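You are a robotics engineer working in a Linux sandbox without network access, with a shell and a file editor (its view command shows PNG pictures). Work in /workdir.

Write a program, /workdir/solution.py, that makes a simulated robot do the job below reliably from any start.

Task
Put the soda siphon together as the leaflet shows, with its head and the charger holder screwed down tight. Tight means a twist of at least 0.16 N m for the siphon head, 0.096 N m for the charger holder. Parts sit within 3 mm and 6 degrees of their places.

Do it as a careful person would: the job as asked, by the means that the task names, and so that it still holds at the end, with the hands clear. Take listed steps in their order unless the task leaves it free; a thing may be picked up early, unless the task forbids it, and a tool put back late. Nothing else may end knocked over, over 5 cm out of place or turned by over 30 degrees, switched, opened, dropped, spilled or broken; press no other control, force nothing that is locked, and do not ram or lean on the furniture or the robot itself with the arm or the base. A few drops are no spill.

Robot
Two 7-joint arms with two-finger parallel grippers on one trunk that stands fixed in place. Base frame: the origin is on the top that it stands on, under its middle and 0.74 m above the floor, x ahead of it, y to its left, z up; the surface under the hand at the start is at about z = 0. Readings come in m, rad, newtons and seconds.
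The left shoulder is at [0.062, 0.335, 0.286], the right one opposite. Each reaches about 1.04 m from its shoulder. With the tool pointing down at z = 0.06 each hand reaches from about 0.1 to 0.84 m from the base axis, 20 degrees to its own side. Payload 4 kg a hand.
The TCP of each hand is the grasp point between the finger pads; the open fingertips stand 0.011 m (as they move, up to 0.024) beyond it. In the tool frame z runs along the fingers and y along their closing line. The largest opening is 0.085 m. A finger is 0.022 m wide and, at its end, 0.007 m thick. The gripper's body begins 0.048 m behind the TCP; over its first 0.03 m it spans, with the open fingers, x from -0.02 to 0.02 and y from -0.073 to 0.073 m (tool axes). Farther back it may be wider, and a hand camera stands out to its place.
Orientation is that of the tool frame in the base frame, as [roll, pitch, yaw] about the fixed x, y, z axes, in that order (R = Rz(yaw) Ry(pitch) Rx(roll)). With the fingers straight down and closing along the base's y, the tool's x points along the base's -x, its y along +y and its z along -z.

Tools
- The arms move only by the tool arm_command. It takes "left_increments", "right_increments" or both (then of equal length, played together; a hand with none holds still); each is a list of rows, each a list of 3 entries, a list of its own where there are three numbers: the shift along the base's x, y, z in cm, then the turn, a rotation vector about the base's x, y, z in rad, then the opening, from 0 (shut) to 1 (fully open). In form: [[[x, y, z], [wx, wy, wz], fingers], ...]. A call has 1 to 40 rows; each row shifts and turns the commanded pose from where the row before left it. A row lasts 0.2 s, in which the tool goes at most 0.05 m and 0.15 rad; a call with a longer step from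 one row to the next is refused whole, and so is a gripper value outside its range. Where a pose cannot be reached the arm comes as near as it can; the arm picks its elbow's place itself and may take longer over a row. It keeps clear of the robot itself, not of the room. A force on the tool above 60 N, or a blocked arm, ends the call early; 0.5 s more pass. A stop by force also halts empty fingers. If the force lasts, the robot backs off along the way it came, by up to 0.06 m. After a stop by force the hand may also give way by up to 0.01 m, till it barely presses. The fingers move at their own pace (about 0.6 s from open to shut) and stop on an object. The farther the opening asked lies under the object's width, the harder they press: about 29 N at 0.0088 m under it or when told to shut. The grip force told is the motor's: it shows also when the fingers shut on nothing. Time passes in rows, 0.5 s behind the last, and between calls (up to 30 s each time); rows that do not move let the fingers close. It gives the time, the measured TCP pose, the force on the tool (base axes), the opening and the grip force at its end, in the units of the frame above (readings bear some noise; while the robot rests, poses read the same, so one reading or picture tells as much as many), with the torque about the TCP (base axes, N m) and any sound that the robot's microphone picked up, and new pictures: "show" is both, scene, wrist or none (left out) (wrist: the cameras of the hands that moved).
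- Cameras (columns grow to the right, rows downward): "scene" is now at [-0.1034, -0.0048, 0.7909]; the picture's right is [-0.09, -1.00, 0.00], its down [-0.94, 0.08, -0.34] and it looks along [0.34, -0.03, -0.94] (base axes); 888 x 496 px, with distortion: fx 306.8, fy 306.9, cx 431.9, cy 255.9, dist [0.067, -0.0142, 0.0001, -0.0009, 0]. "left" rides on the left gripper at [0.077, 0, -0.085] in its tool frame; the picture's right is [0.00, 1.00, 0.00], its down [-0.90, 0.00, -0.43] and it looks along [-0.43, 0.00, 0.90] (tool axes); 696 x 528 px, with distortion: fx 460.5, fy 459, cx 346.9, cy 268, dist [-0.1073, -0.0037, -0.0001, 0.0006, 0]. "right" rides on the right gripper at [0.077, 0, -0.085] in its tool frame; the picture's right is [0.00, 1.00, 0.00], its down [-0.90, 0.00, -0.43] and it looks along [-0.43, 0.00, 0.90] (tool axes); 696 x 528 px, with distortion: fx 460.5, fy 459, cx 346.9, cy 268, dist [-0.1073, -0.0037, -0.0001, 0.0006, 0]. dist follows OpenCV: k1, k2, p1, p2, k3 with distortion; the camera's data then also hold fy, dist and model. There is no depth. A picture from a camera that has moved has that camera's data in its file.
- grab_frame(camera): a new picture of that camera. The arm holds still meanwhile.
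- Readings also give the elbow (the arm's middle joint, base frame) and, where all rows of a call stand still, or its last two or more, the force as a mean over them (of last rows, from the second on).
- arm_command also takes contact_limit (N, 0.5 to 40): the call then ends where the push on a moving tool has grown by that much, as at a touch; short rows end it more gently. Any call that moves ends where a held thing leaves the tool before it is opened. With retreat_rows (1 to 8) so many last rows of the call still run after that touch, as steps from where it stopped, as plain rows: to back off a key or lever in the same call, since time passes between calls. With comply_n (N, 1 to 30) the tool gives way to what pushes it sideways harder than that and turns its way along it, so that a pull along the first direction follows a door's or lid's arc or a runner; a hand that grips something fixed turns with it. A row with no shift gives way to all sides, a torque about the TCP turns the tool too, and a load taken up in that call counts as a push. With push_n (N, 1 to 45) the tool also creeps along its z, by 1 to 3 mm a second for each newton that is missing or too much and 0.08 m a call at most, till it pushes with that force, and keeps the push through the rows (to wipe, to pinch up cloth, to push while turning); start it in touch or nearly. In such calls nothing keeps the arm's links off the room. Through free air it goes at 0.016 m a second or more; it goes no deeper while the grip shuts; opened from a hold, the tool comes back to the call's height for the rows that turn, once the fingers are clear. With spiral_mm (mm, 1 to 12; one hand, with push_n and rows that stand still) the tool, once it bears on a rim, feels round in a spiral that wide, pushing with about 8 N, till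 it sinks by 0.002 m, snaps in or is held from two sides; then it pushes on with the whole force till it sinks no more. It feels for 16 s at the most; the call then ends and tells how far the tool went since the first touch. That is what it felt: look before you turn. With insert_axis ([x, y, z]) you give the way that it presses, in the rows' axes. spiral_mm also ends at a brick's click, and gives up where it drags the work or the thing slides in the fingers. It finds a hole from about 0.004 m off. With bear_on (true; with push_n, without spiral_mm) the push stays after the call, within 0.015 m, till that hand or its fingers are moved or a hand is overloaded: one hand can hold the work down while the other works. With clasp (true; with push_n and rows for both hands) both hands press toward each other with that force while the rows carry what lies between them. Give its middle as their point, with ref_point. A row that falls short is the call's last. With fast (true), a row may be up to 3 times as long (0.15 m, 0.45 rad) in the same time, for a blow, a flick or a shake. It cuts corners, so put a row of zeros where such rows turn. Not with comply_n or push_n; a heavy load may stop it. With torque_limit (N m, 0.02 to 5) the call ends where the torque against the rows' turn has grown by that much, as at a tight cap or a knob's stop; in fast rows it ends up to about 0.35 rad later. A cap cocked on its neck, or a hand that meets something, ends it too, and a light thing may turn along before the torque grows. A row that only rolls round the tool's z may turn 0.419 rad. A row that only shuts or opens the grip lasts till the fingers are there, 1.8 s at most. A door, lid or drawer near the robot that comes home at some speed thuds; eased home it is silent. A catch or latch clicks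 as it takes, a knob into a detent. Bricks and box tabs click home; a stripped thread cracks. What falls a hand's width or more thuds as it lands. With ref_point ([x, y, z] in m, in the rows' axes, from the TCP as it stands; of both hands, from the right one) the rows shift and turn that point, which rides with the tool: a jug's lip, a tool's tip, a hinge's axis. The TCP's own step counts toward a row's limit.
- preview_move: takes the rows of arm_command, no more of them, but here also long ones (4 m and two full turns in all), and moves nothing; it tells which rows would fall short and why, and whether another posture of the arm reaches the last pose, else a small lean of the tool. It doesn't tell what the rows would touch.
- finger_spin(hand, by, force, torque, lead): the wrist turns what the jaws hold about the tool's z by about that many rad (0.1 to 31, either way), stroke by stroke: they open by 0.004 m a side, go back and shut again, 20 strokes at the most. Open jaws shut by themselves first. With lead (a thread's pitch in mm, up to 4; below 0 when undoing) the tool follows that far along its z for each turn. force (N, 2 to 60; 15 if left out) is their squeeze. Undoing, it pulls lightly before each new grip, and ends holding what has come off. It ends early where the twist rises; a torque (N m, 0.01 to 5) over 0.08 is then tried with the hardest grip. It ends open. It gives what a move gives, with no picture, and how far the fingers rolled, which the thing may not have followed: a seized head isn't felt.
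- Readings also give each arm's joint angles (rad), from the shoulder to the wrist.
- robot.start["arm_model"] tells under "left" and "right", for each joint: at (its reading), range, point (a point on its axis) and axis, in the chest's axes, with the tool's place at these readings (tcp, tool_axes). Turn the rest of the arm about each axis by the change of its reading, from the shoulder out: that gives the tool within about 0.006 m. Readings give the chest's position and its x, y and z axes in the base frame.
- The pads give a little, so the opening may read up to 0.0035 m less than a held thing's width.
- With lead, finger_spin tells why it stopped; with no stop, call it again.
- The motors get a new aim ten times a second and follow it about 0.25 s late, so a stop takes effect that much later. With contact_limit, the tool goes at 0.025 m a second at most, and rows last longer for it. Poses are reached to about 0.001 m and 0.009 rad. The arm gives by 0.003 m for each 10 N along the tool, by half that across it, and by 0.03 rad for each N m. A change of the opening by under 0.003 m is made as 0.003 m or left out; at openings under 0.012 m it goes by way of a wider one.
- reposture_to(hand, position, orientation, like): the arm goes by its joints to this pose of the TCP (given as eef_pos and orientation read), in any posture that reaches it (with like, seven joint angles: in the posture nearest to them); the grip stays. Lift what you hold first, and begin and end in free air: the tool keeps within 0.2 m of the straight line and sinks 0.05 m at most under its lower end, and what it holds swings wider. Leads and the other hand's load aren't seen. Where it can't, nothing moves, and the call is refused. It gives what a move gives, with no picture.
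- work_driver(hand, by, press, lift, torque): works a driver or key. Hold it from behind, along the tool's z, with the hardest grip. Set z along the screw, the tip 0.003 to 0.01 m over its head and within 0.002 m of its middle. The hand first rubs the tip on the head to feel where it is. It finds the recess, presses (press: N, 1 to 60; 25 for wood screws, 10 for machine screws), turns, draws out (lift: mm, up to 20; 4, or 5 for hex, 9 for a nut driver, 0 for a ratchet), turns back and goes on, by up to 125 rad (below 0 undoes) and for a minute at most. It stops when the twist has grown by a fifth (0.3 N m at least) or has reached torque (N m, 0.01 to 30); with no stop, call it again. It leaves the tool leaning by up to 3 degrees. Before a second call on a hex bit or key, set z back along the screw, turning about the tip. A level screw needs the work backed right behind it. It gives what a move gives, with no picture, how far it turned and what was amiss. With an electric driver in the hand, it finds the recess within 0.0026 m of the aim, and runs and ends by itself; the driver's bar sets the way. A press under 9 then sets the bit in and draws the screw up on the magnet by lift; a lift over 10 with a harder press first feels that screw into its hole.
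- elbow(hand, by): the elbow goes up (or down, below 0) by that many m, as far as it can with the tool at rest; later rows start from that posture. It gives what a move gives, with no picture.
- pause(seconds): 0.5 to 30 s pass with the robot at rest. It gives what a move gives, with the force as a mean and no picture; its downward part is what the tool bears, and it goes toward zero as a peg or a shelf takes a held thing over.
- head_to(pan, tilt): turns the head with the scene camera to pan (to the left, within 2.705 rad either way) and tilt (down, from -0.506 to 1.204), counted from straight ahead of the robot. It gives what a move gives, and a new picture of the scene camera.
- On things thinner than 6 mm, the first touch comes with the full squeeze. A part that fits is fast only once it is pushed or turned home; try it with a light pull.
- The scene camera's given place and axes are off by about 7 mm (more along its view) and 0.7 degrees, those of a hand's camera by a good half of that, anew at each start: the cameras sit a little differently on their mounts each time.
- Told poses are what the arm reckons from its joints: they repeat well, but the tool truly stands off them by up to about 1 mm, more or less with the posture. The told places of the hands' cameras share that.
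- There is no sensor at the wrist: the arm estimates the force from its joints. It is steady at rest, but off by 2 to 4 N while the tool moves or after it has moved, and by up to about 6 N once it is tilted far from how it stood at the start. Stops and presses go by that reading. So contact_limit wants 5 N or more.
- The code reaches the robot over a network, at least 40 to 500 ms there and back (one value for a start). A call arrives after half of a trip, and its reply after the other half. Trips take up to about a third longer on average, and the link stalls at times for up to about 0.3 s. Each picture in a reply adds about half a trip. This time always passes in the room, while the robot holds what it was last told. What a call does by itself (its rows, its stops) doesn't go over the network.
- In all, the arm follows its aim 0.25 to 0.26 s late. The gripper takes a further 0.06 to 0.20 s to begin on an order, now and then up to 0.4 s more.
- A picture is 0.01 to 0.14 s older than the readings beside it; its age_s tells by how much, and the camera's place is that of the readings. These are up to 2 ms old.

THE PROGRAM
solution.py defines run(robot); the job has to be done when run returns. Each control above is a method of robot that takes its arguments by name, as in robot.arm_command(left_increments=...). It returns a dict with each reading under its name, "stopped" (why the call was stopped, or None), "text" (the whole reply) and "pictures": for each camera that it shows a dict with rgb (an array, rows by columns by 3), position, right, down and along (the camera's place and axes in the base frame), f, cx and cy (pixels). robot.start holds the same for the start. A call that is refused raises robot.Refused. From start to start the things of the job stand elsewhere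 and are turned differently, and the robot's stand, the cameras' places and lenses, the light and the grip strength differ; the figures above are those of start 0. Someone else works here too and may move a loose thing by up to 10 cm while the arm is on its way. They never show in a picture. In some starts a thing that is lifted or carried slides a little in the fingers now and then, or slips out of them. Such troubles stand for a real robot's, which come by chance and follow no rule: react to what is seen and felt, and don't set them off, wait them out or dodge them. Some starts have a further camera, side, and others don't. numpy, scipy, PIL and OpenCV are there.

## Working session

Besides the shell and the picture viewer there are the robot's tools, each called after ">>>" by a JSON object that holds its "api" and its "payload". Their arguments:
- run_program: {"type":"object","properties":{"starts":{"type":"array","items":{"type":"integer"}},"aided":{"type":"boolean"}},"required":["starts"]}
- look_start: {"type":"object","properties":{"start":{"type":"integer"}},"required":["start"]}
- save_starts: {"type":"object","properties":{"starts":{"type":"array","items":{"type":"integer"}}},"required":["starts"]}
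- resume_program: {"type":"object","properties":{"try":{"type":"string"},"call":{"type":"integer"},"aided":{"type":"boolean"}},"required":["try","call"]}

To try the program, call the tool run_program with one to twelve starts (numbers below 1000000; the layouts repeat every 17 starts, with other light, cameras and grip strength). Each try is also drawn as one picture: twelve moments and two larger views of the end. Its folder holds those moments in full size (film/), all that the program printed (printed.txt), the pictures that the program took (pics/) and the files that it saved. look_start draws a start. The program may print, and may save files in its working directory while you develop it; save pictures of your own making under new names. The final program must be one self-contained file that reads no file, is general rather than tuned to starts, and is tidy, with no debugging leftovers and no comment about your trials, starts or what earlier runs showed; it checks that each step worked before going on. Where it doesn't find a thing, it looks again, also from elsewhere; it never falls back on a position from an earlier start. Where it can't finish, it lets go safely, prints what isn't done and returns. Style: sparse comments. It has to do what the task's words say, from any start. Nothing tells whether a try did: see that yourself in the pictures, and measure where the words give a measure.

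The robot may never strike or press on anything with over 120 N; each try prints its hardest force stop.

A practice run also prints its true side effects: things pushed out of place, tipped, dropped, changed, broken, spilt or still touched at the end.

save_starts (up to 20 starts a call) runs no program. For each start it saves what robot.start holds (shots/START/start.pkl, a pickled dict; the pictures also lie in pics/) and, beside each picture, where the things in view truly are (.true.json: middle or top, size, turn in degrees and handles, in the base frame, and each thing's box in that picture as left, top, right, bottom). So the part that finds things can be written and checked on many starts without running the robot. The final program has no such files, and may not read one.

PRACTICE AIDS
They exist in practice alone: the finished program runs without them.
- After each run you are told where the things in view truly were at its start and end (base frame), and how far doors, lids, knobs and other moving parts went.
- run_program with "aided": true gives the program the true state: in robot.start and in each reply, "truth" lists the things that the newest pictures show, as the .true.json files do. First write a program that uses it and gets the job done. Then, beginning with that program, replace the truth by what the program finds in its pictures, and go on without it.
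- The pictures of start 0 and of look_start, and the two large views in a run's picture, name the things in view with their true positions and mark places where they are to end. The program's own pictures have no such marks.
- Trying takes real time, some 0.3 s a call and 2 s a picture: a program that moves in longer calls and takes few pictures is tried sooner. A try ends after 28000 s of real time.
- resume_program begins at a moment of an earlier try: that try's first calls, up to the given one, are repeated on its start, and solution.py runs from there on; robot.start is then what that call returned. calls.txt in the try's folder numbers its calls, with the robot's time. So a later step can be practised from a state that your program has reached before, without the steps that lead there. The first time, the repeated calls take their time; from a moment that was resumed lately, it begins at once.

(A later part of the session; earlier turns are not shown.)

View /workdir/pics/a.png

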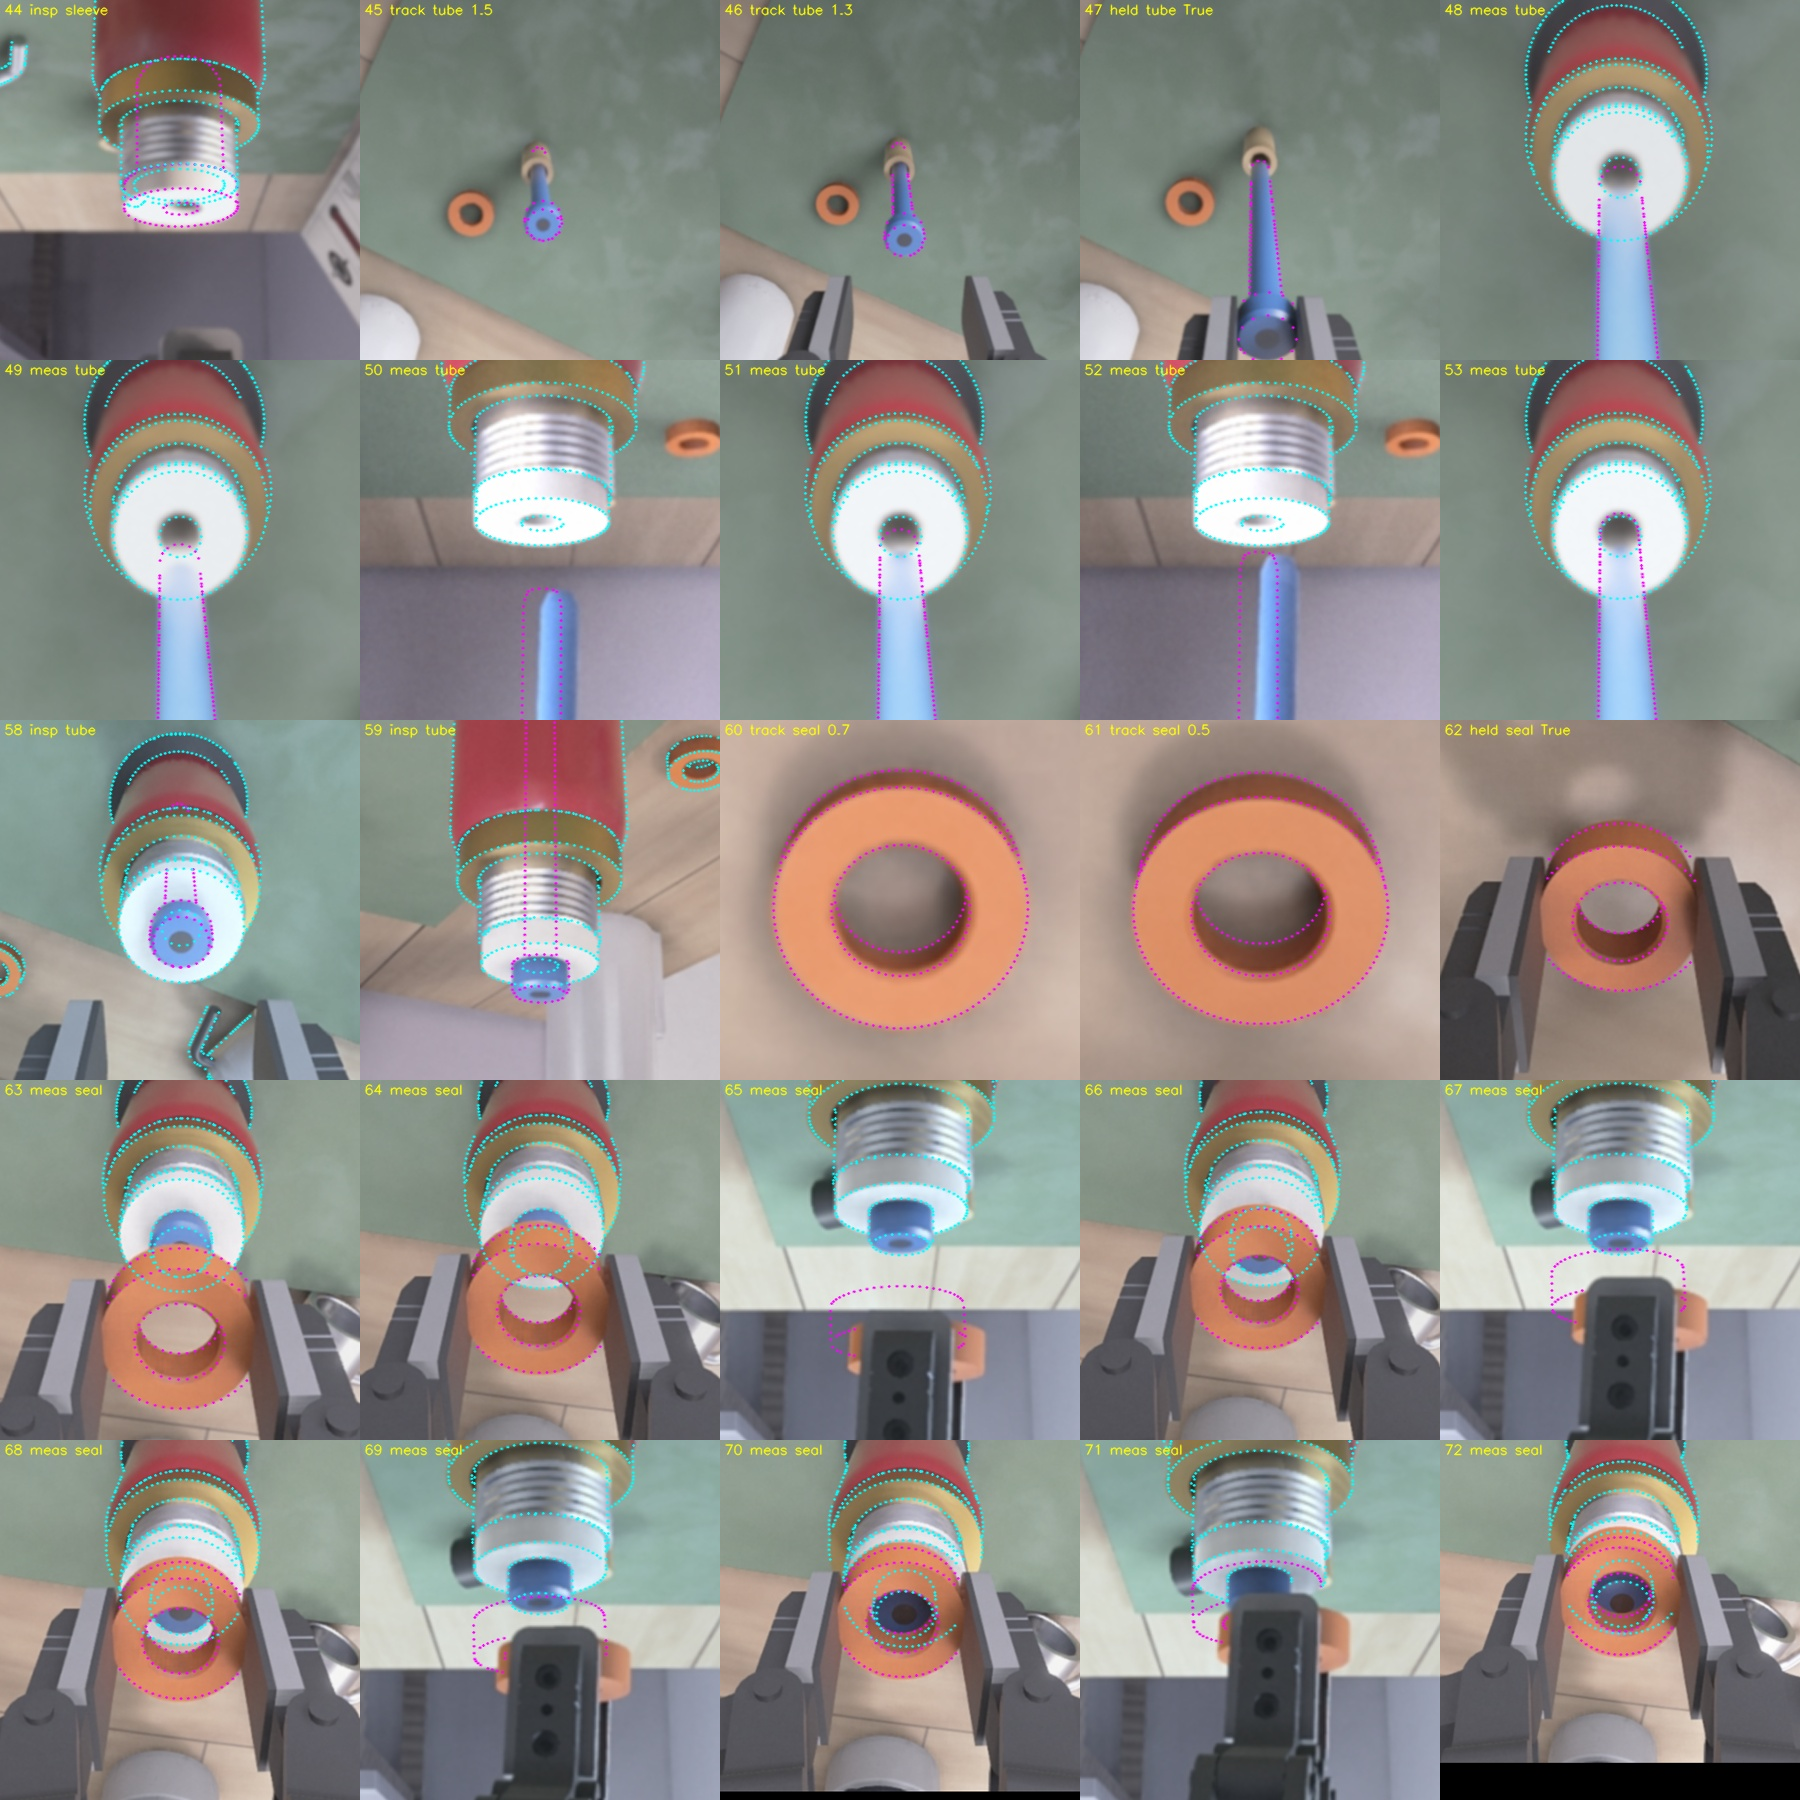

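```bash
cd /workdir; ls; ls src dev; wc -l src/*.py; cat src/10_base.py src/20_arm.py
```

```text
data
dev
pics
runs
shots
solution.py
src
src_v1
src_v2
start0
dev:
ba.py
boards.pkl
build.sh
col.pkl
dbg.py
dims.json
dims_a.json
e.py
e_old.py
ed.py
geo.py
lib0.py
mock.py
mounts.pkl
mounts_a.pkl
mounts_ba.pkl
off.py
ov.py
ovs.py
poses.pkl
poses_a.pkl
sb.sh
sheet.py
sol.py
t1.py
t_b.py
t_board.py
t_cal.py
t_col.py
t_det.py
t_grasp.py
t_init.py
t_ov.py
t_p2.py
t_plan.py
vis.py
x1.py
x2.py
x3.py
x4.py
xl.py
xlib.py

src:
10_base.py
20_arm.py
30_shapes.py
40_motion.py
50_fit.py
60_find.py
70_grasp.py
80_work.py
90_job.py
   90 src/10_base.py
   83 src/20_arm.py
  246 src/30_shapes.py
  223 src/40_motion.py
  233 src/50_fit.py
  282 src/60_find.py
   81 src/70_grasp.py
  323 src/80_work.py
  344 src/90_job.py
 1905 total
"""Puts the soda siphon together as its leaflet shows."""
import copy
import heapq
from collections import namedtuple
from contextlib import suppress

import cv2
import numpy as np
from scipy.optimize import linprog
from scipy.spatial.distance import cdist
from scipy.spatial.transform import Rotation

EAST, NORTH, UP = np.eye(3)
HANDS = ('left', 'right')
OTHER = {'left': 'right', 'right': 'left'}


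def unit(v):
    v = np.asarray(v, float)
    return v / np.maximum(np.linalg.norm(v, axis=-1, keepdims=True), 1e-12)


def turn(vector):
    return Rotation.from_rotvec(vector).as_matrix()


def rotvec(matrix):
    return Rotation.from_matrix(matrix).as_rotvec()


def heading(angle):
    return np.array([np.cos(angle), np.sin(angle), 0.0])


def angle_between(a, b):
    return float(np.arccos(np.clip(unit(a) @ unit(b), -1, 1)))


def swing(a, b):
    """The shortest rotation that takes direction a to direction b."""
    normal = np.cross(unit(a), unit(b))
    if np.linalg.norm(normal) < 1e-9:
        normal = frame_about(a)[:, 0]
    return turn(unit(normal) * angle_between(a, b))


def frame_about(z, x=None):
    z = unit(z)
    if x is None:
        x = np.eye(3)[np.argmin(np.abs(z))]
    x = unit(x - z * (z @ x))
    return np.column_stack([x, np.cross(z, x), z])


class Pose:
    def __init__(self, p, R):
        self.p = np.array(p, float)
        self.R = np.array(R, float)

    def __matmul__(self, other):
        return Pose(self.p + self.R @ other.p, self.R @ other.R)

    @property
    def axis(self):
        return self.R[:, 2]

    def inv(self):
        return Pose(-self.R.T @ self.p, self.R.T)

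    def map(self, points):
        return np.asarray(points, float) @ self.R.T + self.p

    def unmap(self, points):
        return (np.asarray(points, float) - self.p) @ self.R

    def shifted(self, by):
        return Pose(self.p + by, self.R)

    def along(self, by):
        return Pose(self.p + by * self.axis, self.R)

    def turned(self, R, about):
        return Pose(about + R @ (self.p - about), R @ self.R)

    def toward(self, other, share):
        return Pose(self.p + share * (other.p - self.p), turn(share * rotvec(other.R @ self.R.T)) @ self.R)

    def spun_like(self, other):
        """Turned about its own axis to agree with another pose."""
        return Pose(self.p, swing(other.axis, self.axis) @ other.R)


# ---------------------------------------------------------------- arm kinematics

def skew(a):
    return np.array([[0, -a[2], a[1]], [a[2], 0, -a[0]], [-a[1], a[0], 0]])


def about_axis(axis, angles):
    k = skew(axis)
    return np.eye(3) + np.sin(angles)[:, None, None] * k + (1 - np.cos(angles))[:, None, None] * (k @ k)


class Arm:
    """Kinematics of one arm, for many postures at once."""
    SWIVELS = np.radians(np.arange(-80, 81, 20))

    def __init__(self, start, hand):
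        model = start['arm_model'][hand]
        chest = Pose(start['chest position'], np.array(start['chest axes']).T)
        self.limit = np.array(model['range'])
        self.zero = np.array(model['at'])
        self.point = chest.map(model['point'])
        self.axis = unit(np.array(model['axis']) @ chest.R.T)
        self.tool = Pose(chest.map(model['tcp']), Rotation.from_euler('xyz', start[hand + '_orientation']).as_matrix())
        points, axes, p, R = self.forward(np.zeros((1, 7)))
        self.zero, self.point, self.axis, self.tool = np.zeros(7), points[0], axes[0], Pose(p[0], R[0])
        self.upper, self.lower, self.reach = np.diff(np.r_[self.point[[1, 3, 5], 2], self.tool.p[2]])

    def forward(self, q):
        n = len(q)
        R, t = np.tile(np.eye(3), (n, 1, 1)), np.zeros((n, 3))
        points, axes = np.empty((n, 7, 3)), np.empty((n, 7, 3))
        for j in range(7):
            points[:, j] = R @ self.point[j] + t
            axes[:, j] = R @ self.axis[j]
            R = R @ about_axis(self.axis[j], q[:, j] - self.zero[j])
            t = points[:, j] - R @ self.point[j]
        return points, axes, R @ self.tool.p + t, R @ self.tool.R

    def pose(self, q):
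        _, _, p, R = self.forward(np.array([q]))
        return Pose(p[0], R[0])

    def settle(self, q, goal, steps=3):
        """Least joint motion from postures q to the goal; also tells which of them got there."""
        for step in range(steps + 1):
            points, axes, p, R = self.forward(q)
            miss = np.hstack([goal.p - p, 0.3 * rotvec(goal.R @ R.transpose(0, 2, 1))])
            if step == steps:
                return q, np.linalg.norm(miss, axis=1) < 0.002
            J = np.concatenate([np.cross(axes, p[:, None] - points), 0.3 * axes], axis=2)
            gram = J.transpose(0, 2, 1) @ J + 2e-5 * np.eye(6)
            q = q + np.clip((J @ np.linalg.solve(gram, miss[..., None]))[..., 0], -0.4, 0.4)

    def slack(self, q):
        return np.minimum(q - self.limit[:, 0], self.limit[:, 1] - q).min(axis=-1)

    def postures(self, goal, slack=0.1):
        """Postures with the elbow up that reach the goal."""
        shoulder = self.point[1]
        span = goal.p - self.reach * goal.axis - shoulder
        length = np.linalg.norm(span)
        foot = (length ** 2 + self.upper ** 2 - self.lower ** 2) / (2 * length)
        if abs(foot) > 0.995 * self.upper:
            return np.empty((0, 7))
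        frame = frame_about(span, UP + [1e-3, 0, 0])
        out = np.cos(self.SWIVELS)[:, None] * frame[:, 0] + np.sin(self.SWIVELS)[:, None] * frame[:, 1]
        elbow = np.tile(foot * frame[:, 2] + np.sqrt(self.upper ** 2 - foot ** 2) * out, (4, 1))
        n = len(elbow)
        bends = (np.repeat([1, 1, -1, -1], n // 4), np.ones(n), np.repeat([1, -1, 1, -1], n // 4))
        q, R = np.zeros((n, 7)), np.tile(np.eye(3), (n, 1, 1))
        for j, link, bend in zip((0, 2, 4), (elbow, span - elbow, np.tile(goal.axis, (n, 1))), bends):
            local = np.einsum('nij,ni->nj', R, unit(link))
            lean = np.cross(self.axis[j + 1], UP)
            side = np.cross(self.axis[j], lean)
            q[:, j] = np.arctan2(bend * (local @ side), bend * (local @ lean))
            q[:, j + 1] = bend * np.arccos(np.clip(local[:, 2], -1, 1))
            R = R @ about_axis(self.axis[j], q[:, j]) @ about_axis(self.axis[j + 1], q[:, j + 1])
        q[:, 6] = rotvec(R.transpose(0, 2, 1) @ goal.R @ self.tool.R.T) @ self.axis[6]
        q, reached = self.settle(q, goal)
        q = (q + np.pi) % (2 * np.pi) - np.pi
        return q[reached & (self.slack(q) > slack)]
```

```bash
cd /workdir; cat src/30_shapes.py src/40_motion.py
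```

```text
# ---------------------------------------------------------------- shapes

ORIGIN = Pose(np.zeros(3), np.eye(3))


def box_distance(over):
    return np.linalg.norm(np.maximum(over, 0), axis=-1) + np.minimum(over.max(axis=-1), 0)


class Lathe:
    """A body of revolution. The profile runs up its outside in rows of radius, height (mm) and colour."""

    def __init__(self, profile, rims=True):
        self.rims = rims
        self.corner = np.array([row[:2] for row in profile], float) / 1000
        self.colour = [row[2] for row in profile]
        self.step = np.roll(self.corner, -1, axis=0) - self.corner
        self.normal = unit(self.step[:, ::-1] * [1, -1])
        self.solid = (self.corner[:, 0] > 0) | (self.step[:, 0] != 0)
        self.outer = np.flatnonzero(self.step[:, 1] > 0)
        self.middle = np.array([0, 0, (self.corner[:, 1].min() + self.corner[:, 1].max()) / 2])
        self.bound = np.linalg.norm(self.corner - self.middle[1:], axis=1).max()

    def distance(self, points):
        r, z = np.hypot(points[:, 0], points[:, 1])[:, None], points[:, 2:]
        low, step = self.corner[self.outer], self.step[self.outer]
        radius = np.maximum(low[:, 0], low[:, 0] + step[:, 0])
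        over = np.stack([r - radius, np.abs(z - low[:, 1] - step[:, 1] / 2) - step[:, 1] / 2], axis=-1)
        return box_distance(over).min(axis=1)

    def hides(self, eye, points):
        ray = eye - points
        corner, step = self.corner[self.solid], self.step[self.solid]
        rise = np.where(np.abs(step[:, 1]) < 2e-5, 2e-5, step[:, 1])
        slope = step[:, 0] / rise
        r0 = corner[:, 0] + slope * (points[:, 2:] - corner[:, 1])
        r1 = slope * ray[:, 2:]
        a = (ray[:, :2] ** 2).sum(axis=1)[:, None] - r1 ** 2
        b = (points[:, :2] * ray[:, :2]).sum(axis=1)[:, None] - r0 * r1
        root = b ** 2 - a * ((points[:, :2] ** 2).sum(axis=1)[:, None] - r0 ** 2)
        t = (-b + np.sqrt(np.abs(root)) * np.array([-1, 1])[:, None, None]) / np.where(a == 0, 1e-15, a)
        share = (points[:, 2:] + t * ray[:, 2:] - corner[:, 1]) / rise
        beyond = 0.0012 / np.linalg.norm(ray, axis=1)[:, None]
        return ((root > 0) & (t > beyond) & (t < 1) & (share >= 0) & (share <= 1)).any(axis=(0, 2))

    def outline(self, eye, spacing):
        points, tangents = [np.empty((0, 3))], [np.empty((0, 3))]
        far, bearing = np.hypot(eye[0], eye[1]) + 1e-9, np.arctan2(eye[1], eye[0])
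        for i, (r, z) in enumerate(self.corner):
            before, after = self.normal[i - 1], self.normal[i]
            if r > 0 and self.rims:
                angle = np.linspace(0, 2 * np.pi, max(8, int(2 * np.pi * r / spacing)), endpoint=False)
                view = np.stack([far * np.cos(angle - bearing) - r, np.full(len(angle), eye[2] - z)], axis=1)
                seen = np.stack([view @ before > 0, view @ after > 0])
                sharp = before @ after < 0.75 or self.colour[i] != self.colour[i - 1]
                angle = angle[seen.any(axis=0) if sharp else seen[0] != seen[1]]
                points.append(np.stack([r * np.cos(angle), r * np.sin(angle), np.full(len(angle), z)], axis=1))
                tangents.append(np.stack([-np.sin(angle), np.cos(angle), 0 * angle], axis=1))
            cosine = (r - after[1] * (eye[2] - z) / after[0]) / far if after[0] > 0.05 else 2
            if abs(cosine) < 1:
                n = max(1, round(np.linalg.norm(self.step[i]) / spacing))
                for angle in bearing + np.arccos(cosine) * np.array([-1, 1]):
                    plane = np.array([heading(angle), UP])
                    points.append((self.corner[i] + np.outer((np.arange(n) + 0.5) / n, self.step[i])) @ plane)
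                    tangents.append(np.tile(unit(self.step[i] @ plane), (n, 1)))
        return np.vstack(points), np.vstack(tangents)

    def surface(self, spacing):
        points, normals, colours = [], [], []
        for i in np.flatnonzero(self.solid):
            n = max(1, round(np.linalg.norm(self.step[i]) / spacing))
            for r, z in self.corner[i] + np.outer((np.arange(n) + 0.5) / n, self.step[i]):
                for angle in np.linspace(0, 2 * np.pi, max(4, int(2 * np.pi * r / spacing)), endpoint=False):
                    points.append(r * heading(angle) + z * UP)
                    normals.append(self.normal[i, 0] * heading(angle) + self.normal[i, 1] * UP)
                    colours.append(self.colour[i])
        return np.array(points), np.array(normals), np.array(colours)


class Block:
    def __init__(self, low, high):
        low, high = np.array(low, float), np.array(high, float)
        self.middle, self.half = (low + high) / 2, np.abs(high - low) / 2
        self.bound = np.linalg.norm(self.half)

    def distance(self, points):
        return box_distance(np.abs(points - self.middle) - self.half)

    def hides(self, eye, points):
        ray = eye - points + 1e-12
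        t = (self.middle - points + self.half * np.array([-1, 1])[:, None, None]) / ray
        enter, leave = t.min(axis=0).max(axis=1), t.max(axis=0).min(axis=1)
        return (enter < leave) & (leave < 1) & (leave * np.linalg.norm(ray, axis=1) > 0.0012)


class Balls:
    def __init__(self, balls):
        self.centres, self.radii = balls[:, :3], balls[:, 3]
        self.middle = self.centres.mean(axis=0)
        self.bound = (np.linalg.norm(self.centres - self.middle, axis=1) + self.radii).max()

    def distance(self, points):
        return (cdist(points, self.centres) - self.radii).min(axis=1)


class Shape:
    """Lathes and blocks, each with its pose."""

    def __init__(self, *pieces):
        self.pieces = [piece if isinstance(piece, tuple) else (piece, ORIGIN) for piece in pieces]

    def at(self, pose):
        return Shape(*[(piece, pose @ place) for piece, place in self.pieces])

    def __add__(self, other):
        return Shape(*self.pieces, *other.pieces)

    def distance(self, points, limit=0.15):
        flat = points.reshape(-1, 3)
        best = np.full(len(flat), limit)
        for piece, place in self.pieces:
            near = ((flat - place.map(piece.middle)) ** 2).sum(axis=1) < (piece.bound + limit) ** 2
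            if near.any():
                best[near] = np.minimum(best[near], piece.distance(place.unmap(flat[near])))
        return best.reshape(points.shape[:-1])

    def hides(self, eye, points):
        hidden = np.zeros(len(points), bool)
        ray = unit(points - eye)
        for piece, place in self.pieces:
            to = place.map(piece.middle) - eye
            near = ~hidden & (to @ to - (ray @ to) ** 2 < piece.bound ** 2)
            if near.any():
                hidden[near] = piece.hides(place.unmap(eye), place.unmap(points[near]))
        return hidden

    def outline(self, eye, spacing):
        """Points on the edges and silhouettes that can be seen from the eye, and their directions."""
        found = [(piece.outline(place.unmap(eye), spacing), place) for piece, place in self.pieces]
        points = np.vstack([place.map(p) for (p, _), place in found])
        tangents = np.vstack([t @ place.R.T for (_, t), place in found])
        seen = ~self.hides(eye, points) & (np.abs((unit(points - eye) * tangents).sum(axis=1)) < 0.95)
        return points[seen], tangents[seen]

    def surface(self, spacing):
        found = [(piece.surface(spacing), place) for piece, place in self.pieces]
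        return (np.vstack([place.map(s[0]) for s, place in found]), np.vstack([s[1] @ place.R.T for s, place in found]),
                np.concatenate([s[2] for s, _ in found]))


def rod(a, b, radius, colour='dark'):
    """A cylinder between two points; all in mm."""
    a, b = np.array(a, float), np.array(b, float)
    length = np.linalg.norm(b - a)
    profile = [(0, 0, colour), (radius, 0, colour), (radius, length, colour), (0, length, colour)]
    return Lathe(profile, rims=False), Pose(a / 1000, frame_about(b - a))


def bent_rod(radius, colour, *corners):
    return [rod((a[0], 0, a[1]), (b[0], 0, b[1]), radius, colour) for a, b in zip(corners, corners[1:])]


def painted(colour, *corners):
    return [(r, z, colour) for r, z in corners]


class Kind:
    """A kind of part: its telling colour, its shape, and the band (from, to, in mm) by which it is held."""

    def __init__(self, name, colour, band, profile, extras=()):
        self.name, self.colour, self.band = name, colour, np.array(band) / 1000
        self.body = Lathe(profile)
        self.shape = Shape(self.body, *extras)
        self.radius, self.height = self.body.corner.max(axis=0)
        self.skin = self.shape.surface(0.004)
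        self.hull = self.shape.surface(0.009)[0]
        rims = [r * heading(a) + z * UP for r, z in self.body.corner for a in np.arange(24) * np.pi / 12]
        self.hull = np.vstack([self.hull[self.shape.distance(self.hull) > -0.002], rims])
        self.ring = self.height < self.radius
        tips = np.radians(np.arange(80, 100, 0.5))
        tip = min(tips, key=lambda a: ((self.body.corner - self.body.middle[1:]) @ [np.sin(a), -np.cos(a)]).max())
        self.lying = [turn([tip, 0, 0]) @ turn(roll * UP) for roll in ((-0.36, np.pi + 0.36) if extras else (0,))]
        self.rests = [turn(a * UP) for a in (np.radians(np.arange(0, 360, 20)) if extras else (0,))]
        self.rests += [turn(a * UP) @ R for a in np.radians(np.arange(0, 360, 12)) for R in self.lying if not self.ring or a < np.pi]
        if self.radius < self.height < 0.063:
            self.rests.append(turn([np.pi, 0, 0]))

    def width_at(self, height):
        outside = self.body.corner[self.body.outer]
        return 2 * outside[outside[:, 1] < height][-1, 0]


BOTTLE = Kind('bottle', 'red', (142, 162),
              painted('dark', (0, 0), (38, 0), (38, 4.7)) + painted('red', (30, 12), (29.9, 122), (27, 130))
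              + painted('steel', (19.35, 130), (19.35, 162), (15, 162), (15, 10), (0, 10)))
COLLAR = Kind('collar', 'brass', (0, 11), painted('brass', (20.2, 0), (27, 0), (27, 11), (20.2, 11)))
SLEEVE = Kind('sleeve', 'white', (42, 50),
              painted('white', (5.85, 0), (12.3, 0), (14.4, 3.9), (14.4, 42), (18.6, 42), (18.6, 50), (5.85, 50)))
TUBE = Kind('tube', 'blue', (154, 164), painted('blue', (0, 0), (4, 0), (5.1, 3), (5.1, 154), (9, 154), (9, 162), (7.9, 164), (0, 164)))
SEAL = Kind('seal', 'orange', (0, 10), painted('orange', (9.85, 0), (18.1, 0), (18.1, 10), (9.85, 10)))
HEAD = Kind('head', 'brass', (54, 78),
            painted('steel', (20.7, 0), (26.1, 0), (26.1, 45.5), (20.9, 50.4))
            + painted('brass', (13.4, 50.4), (13.4, 78), (9.5, 78), (9.5, 52), (0, 52)) + painted('steel', (0, 42), (20.7, 42)),
            bent_rod(4.6, 'steel', (24, 41.3), (42.5, 41.3), (49.5, 37.6), (59.3, 16))
            + bent_rod(3.9, 'dark', (-23, 43.3), (-37, 43.3), (-42.2, 39.4), (-54.2, 8.6)))
CHARGER = Kind('charger', 'brass', (40, 58),
               painted('brass', (0, 0), (4.35, 0), (4.35, 8.4), (8.85, 19.7), (8.85, 56.5), (8, 60.1), (4.6, 64), (0, 65)))
HOLDER = Kind('holder', 'dark', (33, 57), painted('dark', (14.4, 0), (17.6, 0), (17.6, 57.1), (12.8, 62), (0, 62), (0, 58), (14.4, 58)))
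KINDS = (BOTTLE, COLLAR, SLEEVE, TUBE, SEAL, HEAD, CHARGER, HOLDER)
# The room that the spout and the lever need as the head turns on the bottle.
SWEEP = Shape(Lathe(painted('dark', (0, 150), (59, 150), (65, 158), (65, 205), (0, 205))))

SPAN = 0.085
MOUNT = Pose([0.07685, 0, -0.08455], np.array([[0, 1, 0], [-0.9025, 0, -0.4307], [-0.4307, 0, 0.9025]]).T)


def fingertip(opening):
    """How far the fingertips stand beyond the TCP."""
    return np.sqrt(0.0571 ** 2 - (opening / 2 - 0.0059) ** 2) - 0.0329


def hand_balls(opening):
    """The hand as balls (x, y, z, radius) in the tool frame."""
    y, tip = opening / 2, fingertip(opening)
    finger = [(x, y + out, tip - back, 0) for x in (-0.011, 0, 0.011) for out in (0, 0.007) for back in (0, 0.01, 0.022)]
    finger += [(0, y + 0.008, tip - 0.025, 0.008), (0, y + 0.012, tip - 0.044, 0.012), (0, 0.036 + y / 2, -0.048, 0.016),
               (0, 0.054, -0.072, 0.02), (0, 0.022, -0.066, 0.021), (0.066, 0.028, -0.163, 0.025)]
    body = [(0, 0, -0.068, 0.021), (0, 0, -0.105, 0.04), (0, 0, -0.14, 0.042), (0, 0, -0.18, 0.043),
            (0.083, 0, -0.098, 0.023), (0.055, 0, -0.112, 0.014), (0.066, 0, -0.163, 0.025), (-0.043, 0, -0.1, 0.024)]
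    finger = np.array(finger)
    return np.vstack([finger, finger * [1, -1, 1, 1], body])


HAND_BULK = hand_balls(SPAN)[hand_balls(SPAN)[:, 3] > 0.015]
TABLE = Block((-2, -2, -0.2), (2, 2, 0))
POST = Shape(rod((0, 0, 0), (0, 0, 55), 53), rod((0, 0, 100), (-175, 0, 790), 20),
             Block((-0.09, -0.034, 0.085), (0.08, 0.03, 0.104)), Block((-0.04, -0.035, 0), (0.04, 0.035, 0.09)),
             Block((-0.19, -0.05, 0.75), (-0.08, 0.05, 0.85)))
BOARD = Block((-0.16, -0.4, 0), (0.16, 0.4, 0.009))
BOARD_TOP = 0.009
# The two wooden stands, and the walls, window sill and leaflet, in the frame of the work board.
STANDS = Shape(rod((-20, 260, 0), (-20, 260, 69), 11), rod((-20, -260, 0), (-20, -260, 40), 14.5))
SURROUNDS = Shape(Block((0.36, -2, 0), (1, 2, 2)), Block((-2, 0.595, 0), (2, 1, 2)),
                  Block((0.3, -2, 0.25), (1, 2, 2)), Block((0.165, -0.63, 0), (0.4, -0.04, 0.275)))


# ---------------------------------------------------------------- motion

Plan = namedtuple('Plan', 'cost hand way grasp posture', defaults=(None, None))


class Setback(Exception):
    """A step did not work; it can be tried again after a new look."""


class Blocked(Setback):
    """An arm has no way to its goal."""


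class Lost(Setback):
    """A search of the whole table has not found a part."""


def link_balls(points):
    """Balls along the links of many postures: upper arm first, then forearm and wrist."""
    runs = [(1, 3, 8, 0.055), (3, 5, 6, 0.05), (5, 6, 3, 0.048)]
    centres = [points[:, a] + (points[:, b] - points[:, a]) * i / n for a, b, n, _ in runs for i in range(n)]
    radii = np.concatenate([np.full(n, r) for _, _, n, r in runs])
    radii[[0, 8, 14]] = 0.07, 0.068, 0.058
    return np.stack(centres, axis=1), radii


class Body:
    """Moves the two arms clear of the things in the room."""
    PARK = np.array([0, 0.1, 0, 1.1, 0, 1.9])

    def __init__(self, robot):
        self.robot = robot
        self.reading = dict(robot.start)
        self.arm = {hand: Arm(robot.start, hand) for hand in HANDS}
        self.aim = {hand: self.pose(hand) for hand in HANDS}
        self.asked = {hand: SPAN for hand in HANDS}
        self.load = {hand: np.empty((0, 3)) for hand in HANDS}
        bases = [rod(np.r_[arm.point[0, :2], 0] * 1000, np.r_[arm.point[0, :2], 0.25] * 1000, 50) for arm in self.arm.values()]
        self.frame = POST + Shape(*bases)
        self.random = np.random.default_rng(0)

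    def pose(self, hand):
        return Pose(self.reading[hand + '_eef_pos'], Rotation.from_euler('xyz', self.reading[hand + '_orientation']).as_matrix())

    def joints(self, hand):
        return np.array(self.reading[hand + '_joint angles'])

    def opening(self, hand):
        return self.reading[hand + '_opening']

    def force(self, hand):
        return np.array(self.reading[hand + '_contact_force'])

    def call(self, name, **arguments):
        reply = getattr(self.robot, name)(**arguments)
        self.reading.update(reply)
        return reply

    def balls(self, hand, opening=None):
        load = self.load[hand]
        return np.vstack([hand_balls(self.opening(hand) if opening is None else opening), np.c_[load, np.zeros(len(load))]])

    def parked(self, hand):
        return np.r_[self.PARK, self.joints(hand)[6]]

    def standing(self, hand, q):
        """The balls that an arm fills in a posture."""
        centres, radii = link_balls(self.arm[hand].forward(q[None])[0])
        balls = hand_balls(self.opening(hand))
        return np.vstack([np.c_[centres[0], radii], np.c_[self.arm[hand].pose(q).map(balls[:, :3]), balls[:, 3]]])

    def taken(self, hand, q, poses):
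        """The room that an arm takes up on its way from a posture through some poses."""
        postures = [q]
        for pose in poses:
            postures.append(self.arm[hand].settle(postures[-1][None], pose, steps=6)[0][0])
        return Shape(Balls(np.vstack([self.standing(hand, q) for q in postures])))

    def screen(self, hand):
        """An arm as a shape that blocks the view."""
        points = 1000 * np.vstack([self.arm[hand].forward(self.joints(hand)[None])[0][0, [1, 3, 5]], self.pose(hand).along(-0.05).p])
        return Shape(*[rod(a, b, radius) for a, b, radius in zip(points, points[1:], (50, 46, 40))])

    def gaps(self, hand, postures, room, balls=None, other=None):
        """For each posture the arm's least clearance. The hand is kept from the room only if its balls are given."""
        points, _, p, R = self.arm[hand].forward(postures)
        centres, radii = link_balls(points)
        upper, upper_radii = centres[:, :7], radii[:7]
        exposed = slice(3, len(radii) if balls is None else None)
        balls = HAND_BULK if balls is None else balls
        centres = np.concatenate([centres, balls[:, :3] @ R.transpose(0, 2, 1) + p[:, None]], axis=1)
        radii = np.r_[radii, balls[:, 3]]
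        gap = (room.distance(centres[:, exposed]) - radii[exposed]).min(axis=1)
        ends, end_radii = centres[:, 14:, None], radii[14:, None]
        gap = np.minimum(gap, (np.linalg.norm(ends - upper[:, None], axis=-1) - end_radii - upper_radii).min(axis=(1, 2)))
        other = self.standing(OTHER[hand], self.joints(OTHER[hand]) if other is None else other)
        other = other[other[:, 3] > 0]
        apart = np.linalg.norm(centres[:, :, None] - other[:, :3], axis=-1) - radii[:, None] - other[:, 3]
        return np.minimum(gap, apart.min(axis=(1, 2)))

    def strain(self, hand, postures):
        """How awkward each posture is, counting the way there."""
        arm = self.arm[hand]
        points = arm.forward(postures)[0]
        way = np.abs(postures - self.joints(hand))
        tight = np.maximum(0.45 - arm.slack(postures), 0)
        crossing = np.maximum(-0.05 - points[:, 5, 1] * np.sign(arm.point[0, 1]), 0)
        return (0.1 * way.sum(axis=1) + 0.25 * way[:, :3].max(axis=1) + 4 * (0.7 - points[:, 3, 2]) + 8 * tight ** 2
                + 0.5 * (postures[:, 5] < 0) + 5 * crossing)

    def follow(self, hand, poses, room, start=None, other=None, margin=0.012):
        """The easiest posture at the first pose from which the arm can go through them all, and its strain."""
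        arm = self.arm[hand]
        first = arm.postures(poses[0]) if start is None else start[None]
        q, cost = first, np.zeros(len(first))
        for pose in poses:
            if not len(q):
                return None, np.inf
            q, reached = arm.settle(q, pose)
            gap = self.gaps(hand, q, room, other=other)
            keep = reached & (arm.slack(q) > 0.07) & (gap > margin)
            cost = np.maximum(cost, self.strain(hand, q) + 20 * np.maximum(0.05 - gap, 0))
            first, q, cost = first[keep], q[keep], cost[keep]
        return (first[cost.argmin()], cost.min()) if len(q) else (None, np.inf)

    def choose(self, plans, room, alone=True):
        """The best plan that its arm can follow, with its first posture; alone means with the other arm parked."""
        waiting, best = [(plan.cost, i, False) for i, plan in enumerate(plans)], None
        heapq.heapify(waiting)
        while waiting and (best is None or waiting[0][0] < best.cost - 0.1):
            _, i, reachable = heapq.heappop(waiting)
            cost, hand, way, _, _ = plans[i]
            if reachable:
                q, strain = self.follow(hand, way, room, other=self.parked(OTHER[hand]) if alone else None)
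                if cost + strain < (best.cost if best else np.inf):
                    best = plans[i]._replace(cost=cost + strain, posture=q)
            elif len(postures := self.arm[hand].postures(way[-1])):
                heapq.heappush(waiting, (cost + self.strain(hand, postures).min(), i, True))
        return best

    def line(self, hand, goal, opening=None, step=0.035, rest=0, **options):
        """Moves the tool straight to the goal. Returns why it stopped early, if it did."""
        if opening is not None:
            self.asked[hand] = float(np.clip(opening, 0, SPAN))
        shift, spin = goal.p - self.aim[hand].p, rotvec(goal.R @ self.aim[hand].R.T)
        n = int(np.clip(np.ceil(max(np.linalg.norm(shift) / step, np.linalg.norm(spin) / 0.12)), 1, 40 - rest))
        grip = self.asked[hand] / SPAN
        rows = [[list(100 * shift / n), list(spin / n), grip]] * n + [[[0, 0, 0], [0, 0, 0], grip]] * rest
        stopped = self.call('arm_command', **{hand + '_increments': rows}, **options)['stopped']
        short = np.linalg.norm(self.pose(hand).p - goal.p) > 0.008 and np.linalg.norm(self.force(hand)) < 10
        self.aim[hand] = self.pose(hand) if stopped or short else goal
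        return stopped or ('fell short' if short else None)

    def grip(self, hand, opening):
        self.line(hand, self.aim[hand], opening)
        return self.opening(hand)

    def passable(self, hand, a, b, room, balls, margin):
        n = int(np.abs(b - a).max() / 0.05) + 2
        way = a + np.linspace(0, 1, n)[:, None] * (b - a)
        gap = self.gaps(hand, way, room, balls)
        p = self.arm[hand].forward(way)[2]
        away = np.minimum(np.linalg.norm(p - p[0], axis=1) * 0.2 + gap[0], np.linalg.norm(p - p[-1], axis=1) * 0.2 + gap[-1])
        return bool((gap > np.minimum(margin, away - 0.003)).all())

    def route(self, hand, goal, room):
        """Postures to pass on the way to the goal, by the shortest clear way through a few raised ones."""
        arm, start, balls = self.arm[hand], self.joints(hand), self.balls(hand)
        if self.passable(hand, start, goal, room, balls, 0.03):
            return [goal]
        nodes = [start, goal]
        for q in (start, goal, (start + goal) / 2):
            pose = arm.pose(q)
            for shift in (0.08 * UP, 0.2 * UP, -0.07 * pose.axis, [0.1, 0, 0.1], [0.15, -0.5 * pose.p[1], 0.4 - pose.p[2]]):
                raised, reached = arm.settle(q[None], pose.shifted(shift), steps=6)
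                if reached[0] and arm.slack(raised[0]) > 0.05:
                    nodes.append(raised[0])
            nodes += [np.r_[self.PARK, q[6]], np.r_[self.PARK[:4], q[4:]], np.r_[q[0], 0.1, q[2], 1.1, q[4:]]]
        for margin, extra in ((0.03, 0), (0.02, 30), (0.012, 60), (0.008, 120)):
            around = np.array(nodes)[self.random.integers(len(nodes), size=extra)]
            nodes = np.vstack([nodes, around + self.random.normal(size=(extra, 7)) * [0.35, 0.25, 0.35, 0.25, 0.5, 0.4, 0.5]])
            nodes = np.vstack([nodes[:2], nodes[2:][(self.gaps(hand, nodes[2:], room, balls) > 0.02) & (arm.slack(nodes[2:]) > 0.05)]])
            length = np.abs(nodes[:, None] - nodes).max(axis=2) + 0.3
            ways, done = [(0.0, [0])], set()
            while ways:
                ways.sort(key=lambda way: way[0] + length[way[1][-1], 1] * (way[1][-1] != 1))
                cost, way = ways.pop(0)
                if way[-1] in done or (len(way) > 1 and not self.passable(hand, nodes[way[-2]], nodes[way[-1]], room, balls, margin)):
                    continue
                if way[-1] == 1:
                    return list(nodes[way[1:]])
                done.add(way[-1])
                ways += [(cost + length[way[-1], i], way + [i]) for i in range(len(nodes)) if i not in done]
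        raise Blocked(f'no clear way for the {hand} arm')

    def swing_to(self, hand, q, depth=0):
        """Goes by the joints, in stages that keep the tool near a straight line."""
        arm, start = self.arm[hand], self.joints(hand)
        share = np.linspace(0, 1, 9)[:, None]
        p = arm.forward(start + share * (q - start))[2]
        bent = np.linalg.norm(p - p[0] - share * (p[-1] - p[0]), axis=1).max() > 0.15
        if not bent and p[:, 2].min() > min(p[0, 2], p[-1, 2]) - 0.035:
            goal = arm.pose(q)
            try:
                reply = self.call('reposture_to', hand=hand, position=list(goal.p), like=list(q),
                                  orientation=list(Rotation.from_matrix(goal.R).as_euler('xyz')))
                self.aim[hand] = self.pose(hand) if reply['stopped'] else goal
                if reply['stopped']:
                    raise Setback(reply['stopped'])
                return
            except self.robot.Refused:
                pass
        if depth == 3:
            raise Blocked(f'the {hand} arm finds no way')
        self.swing_to(hand, (start + q) / 2, depth + 1)
        self.swing_to(hand, q, depth + 1)

    def travel(self, hand, q, room):
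        if np.abs(q - self.joints(hand)).max() > 0.01:
            for via in self.route(hand, q, room):
                self.swing_to(hand, via)
```

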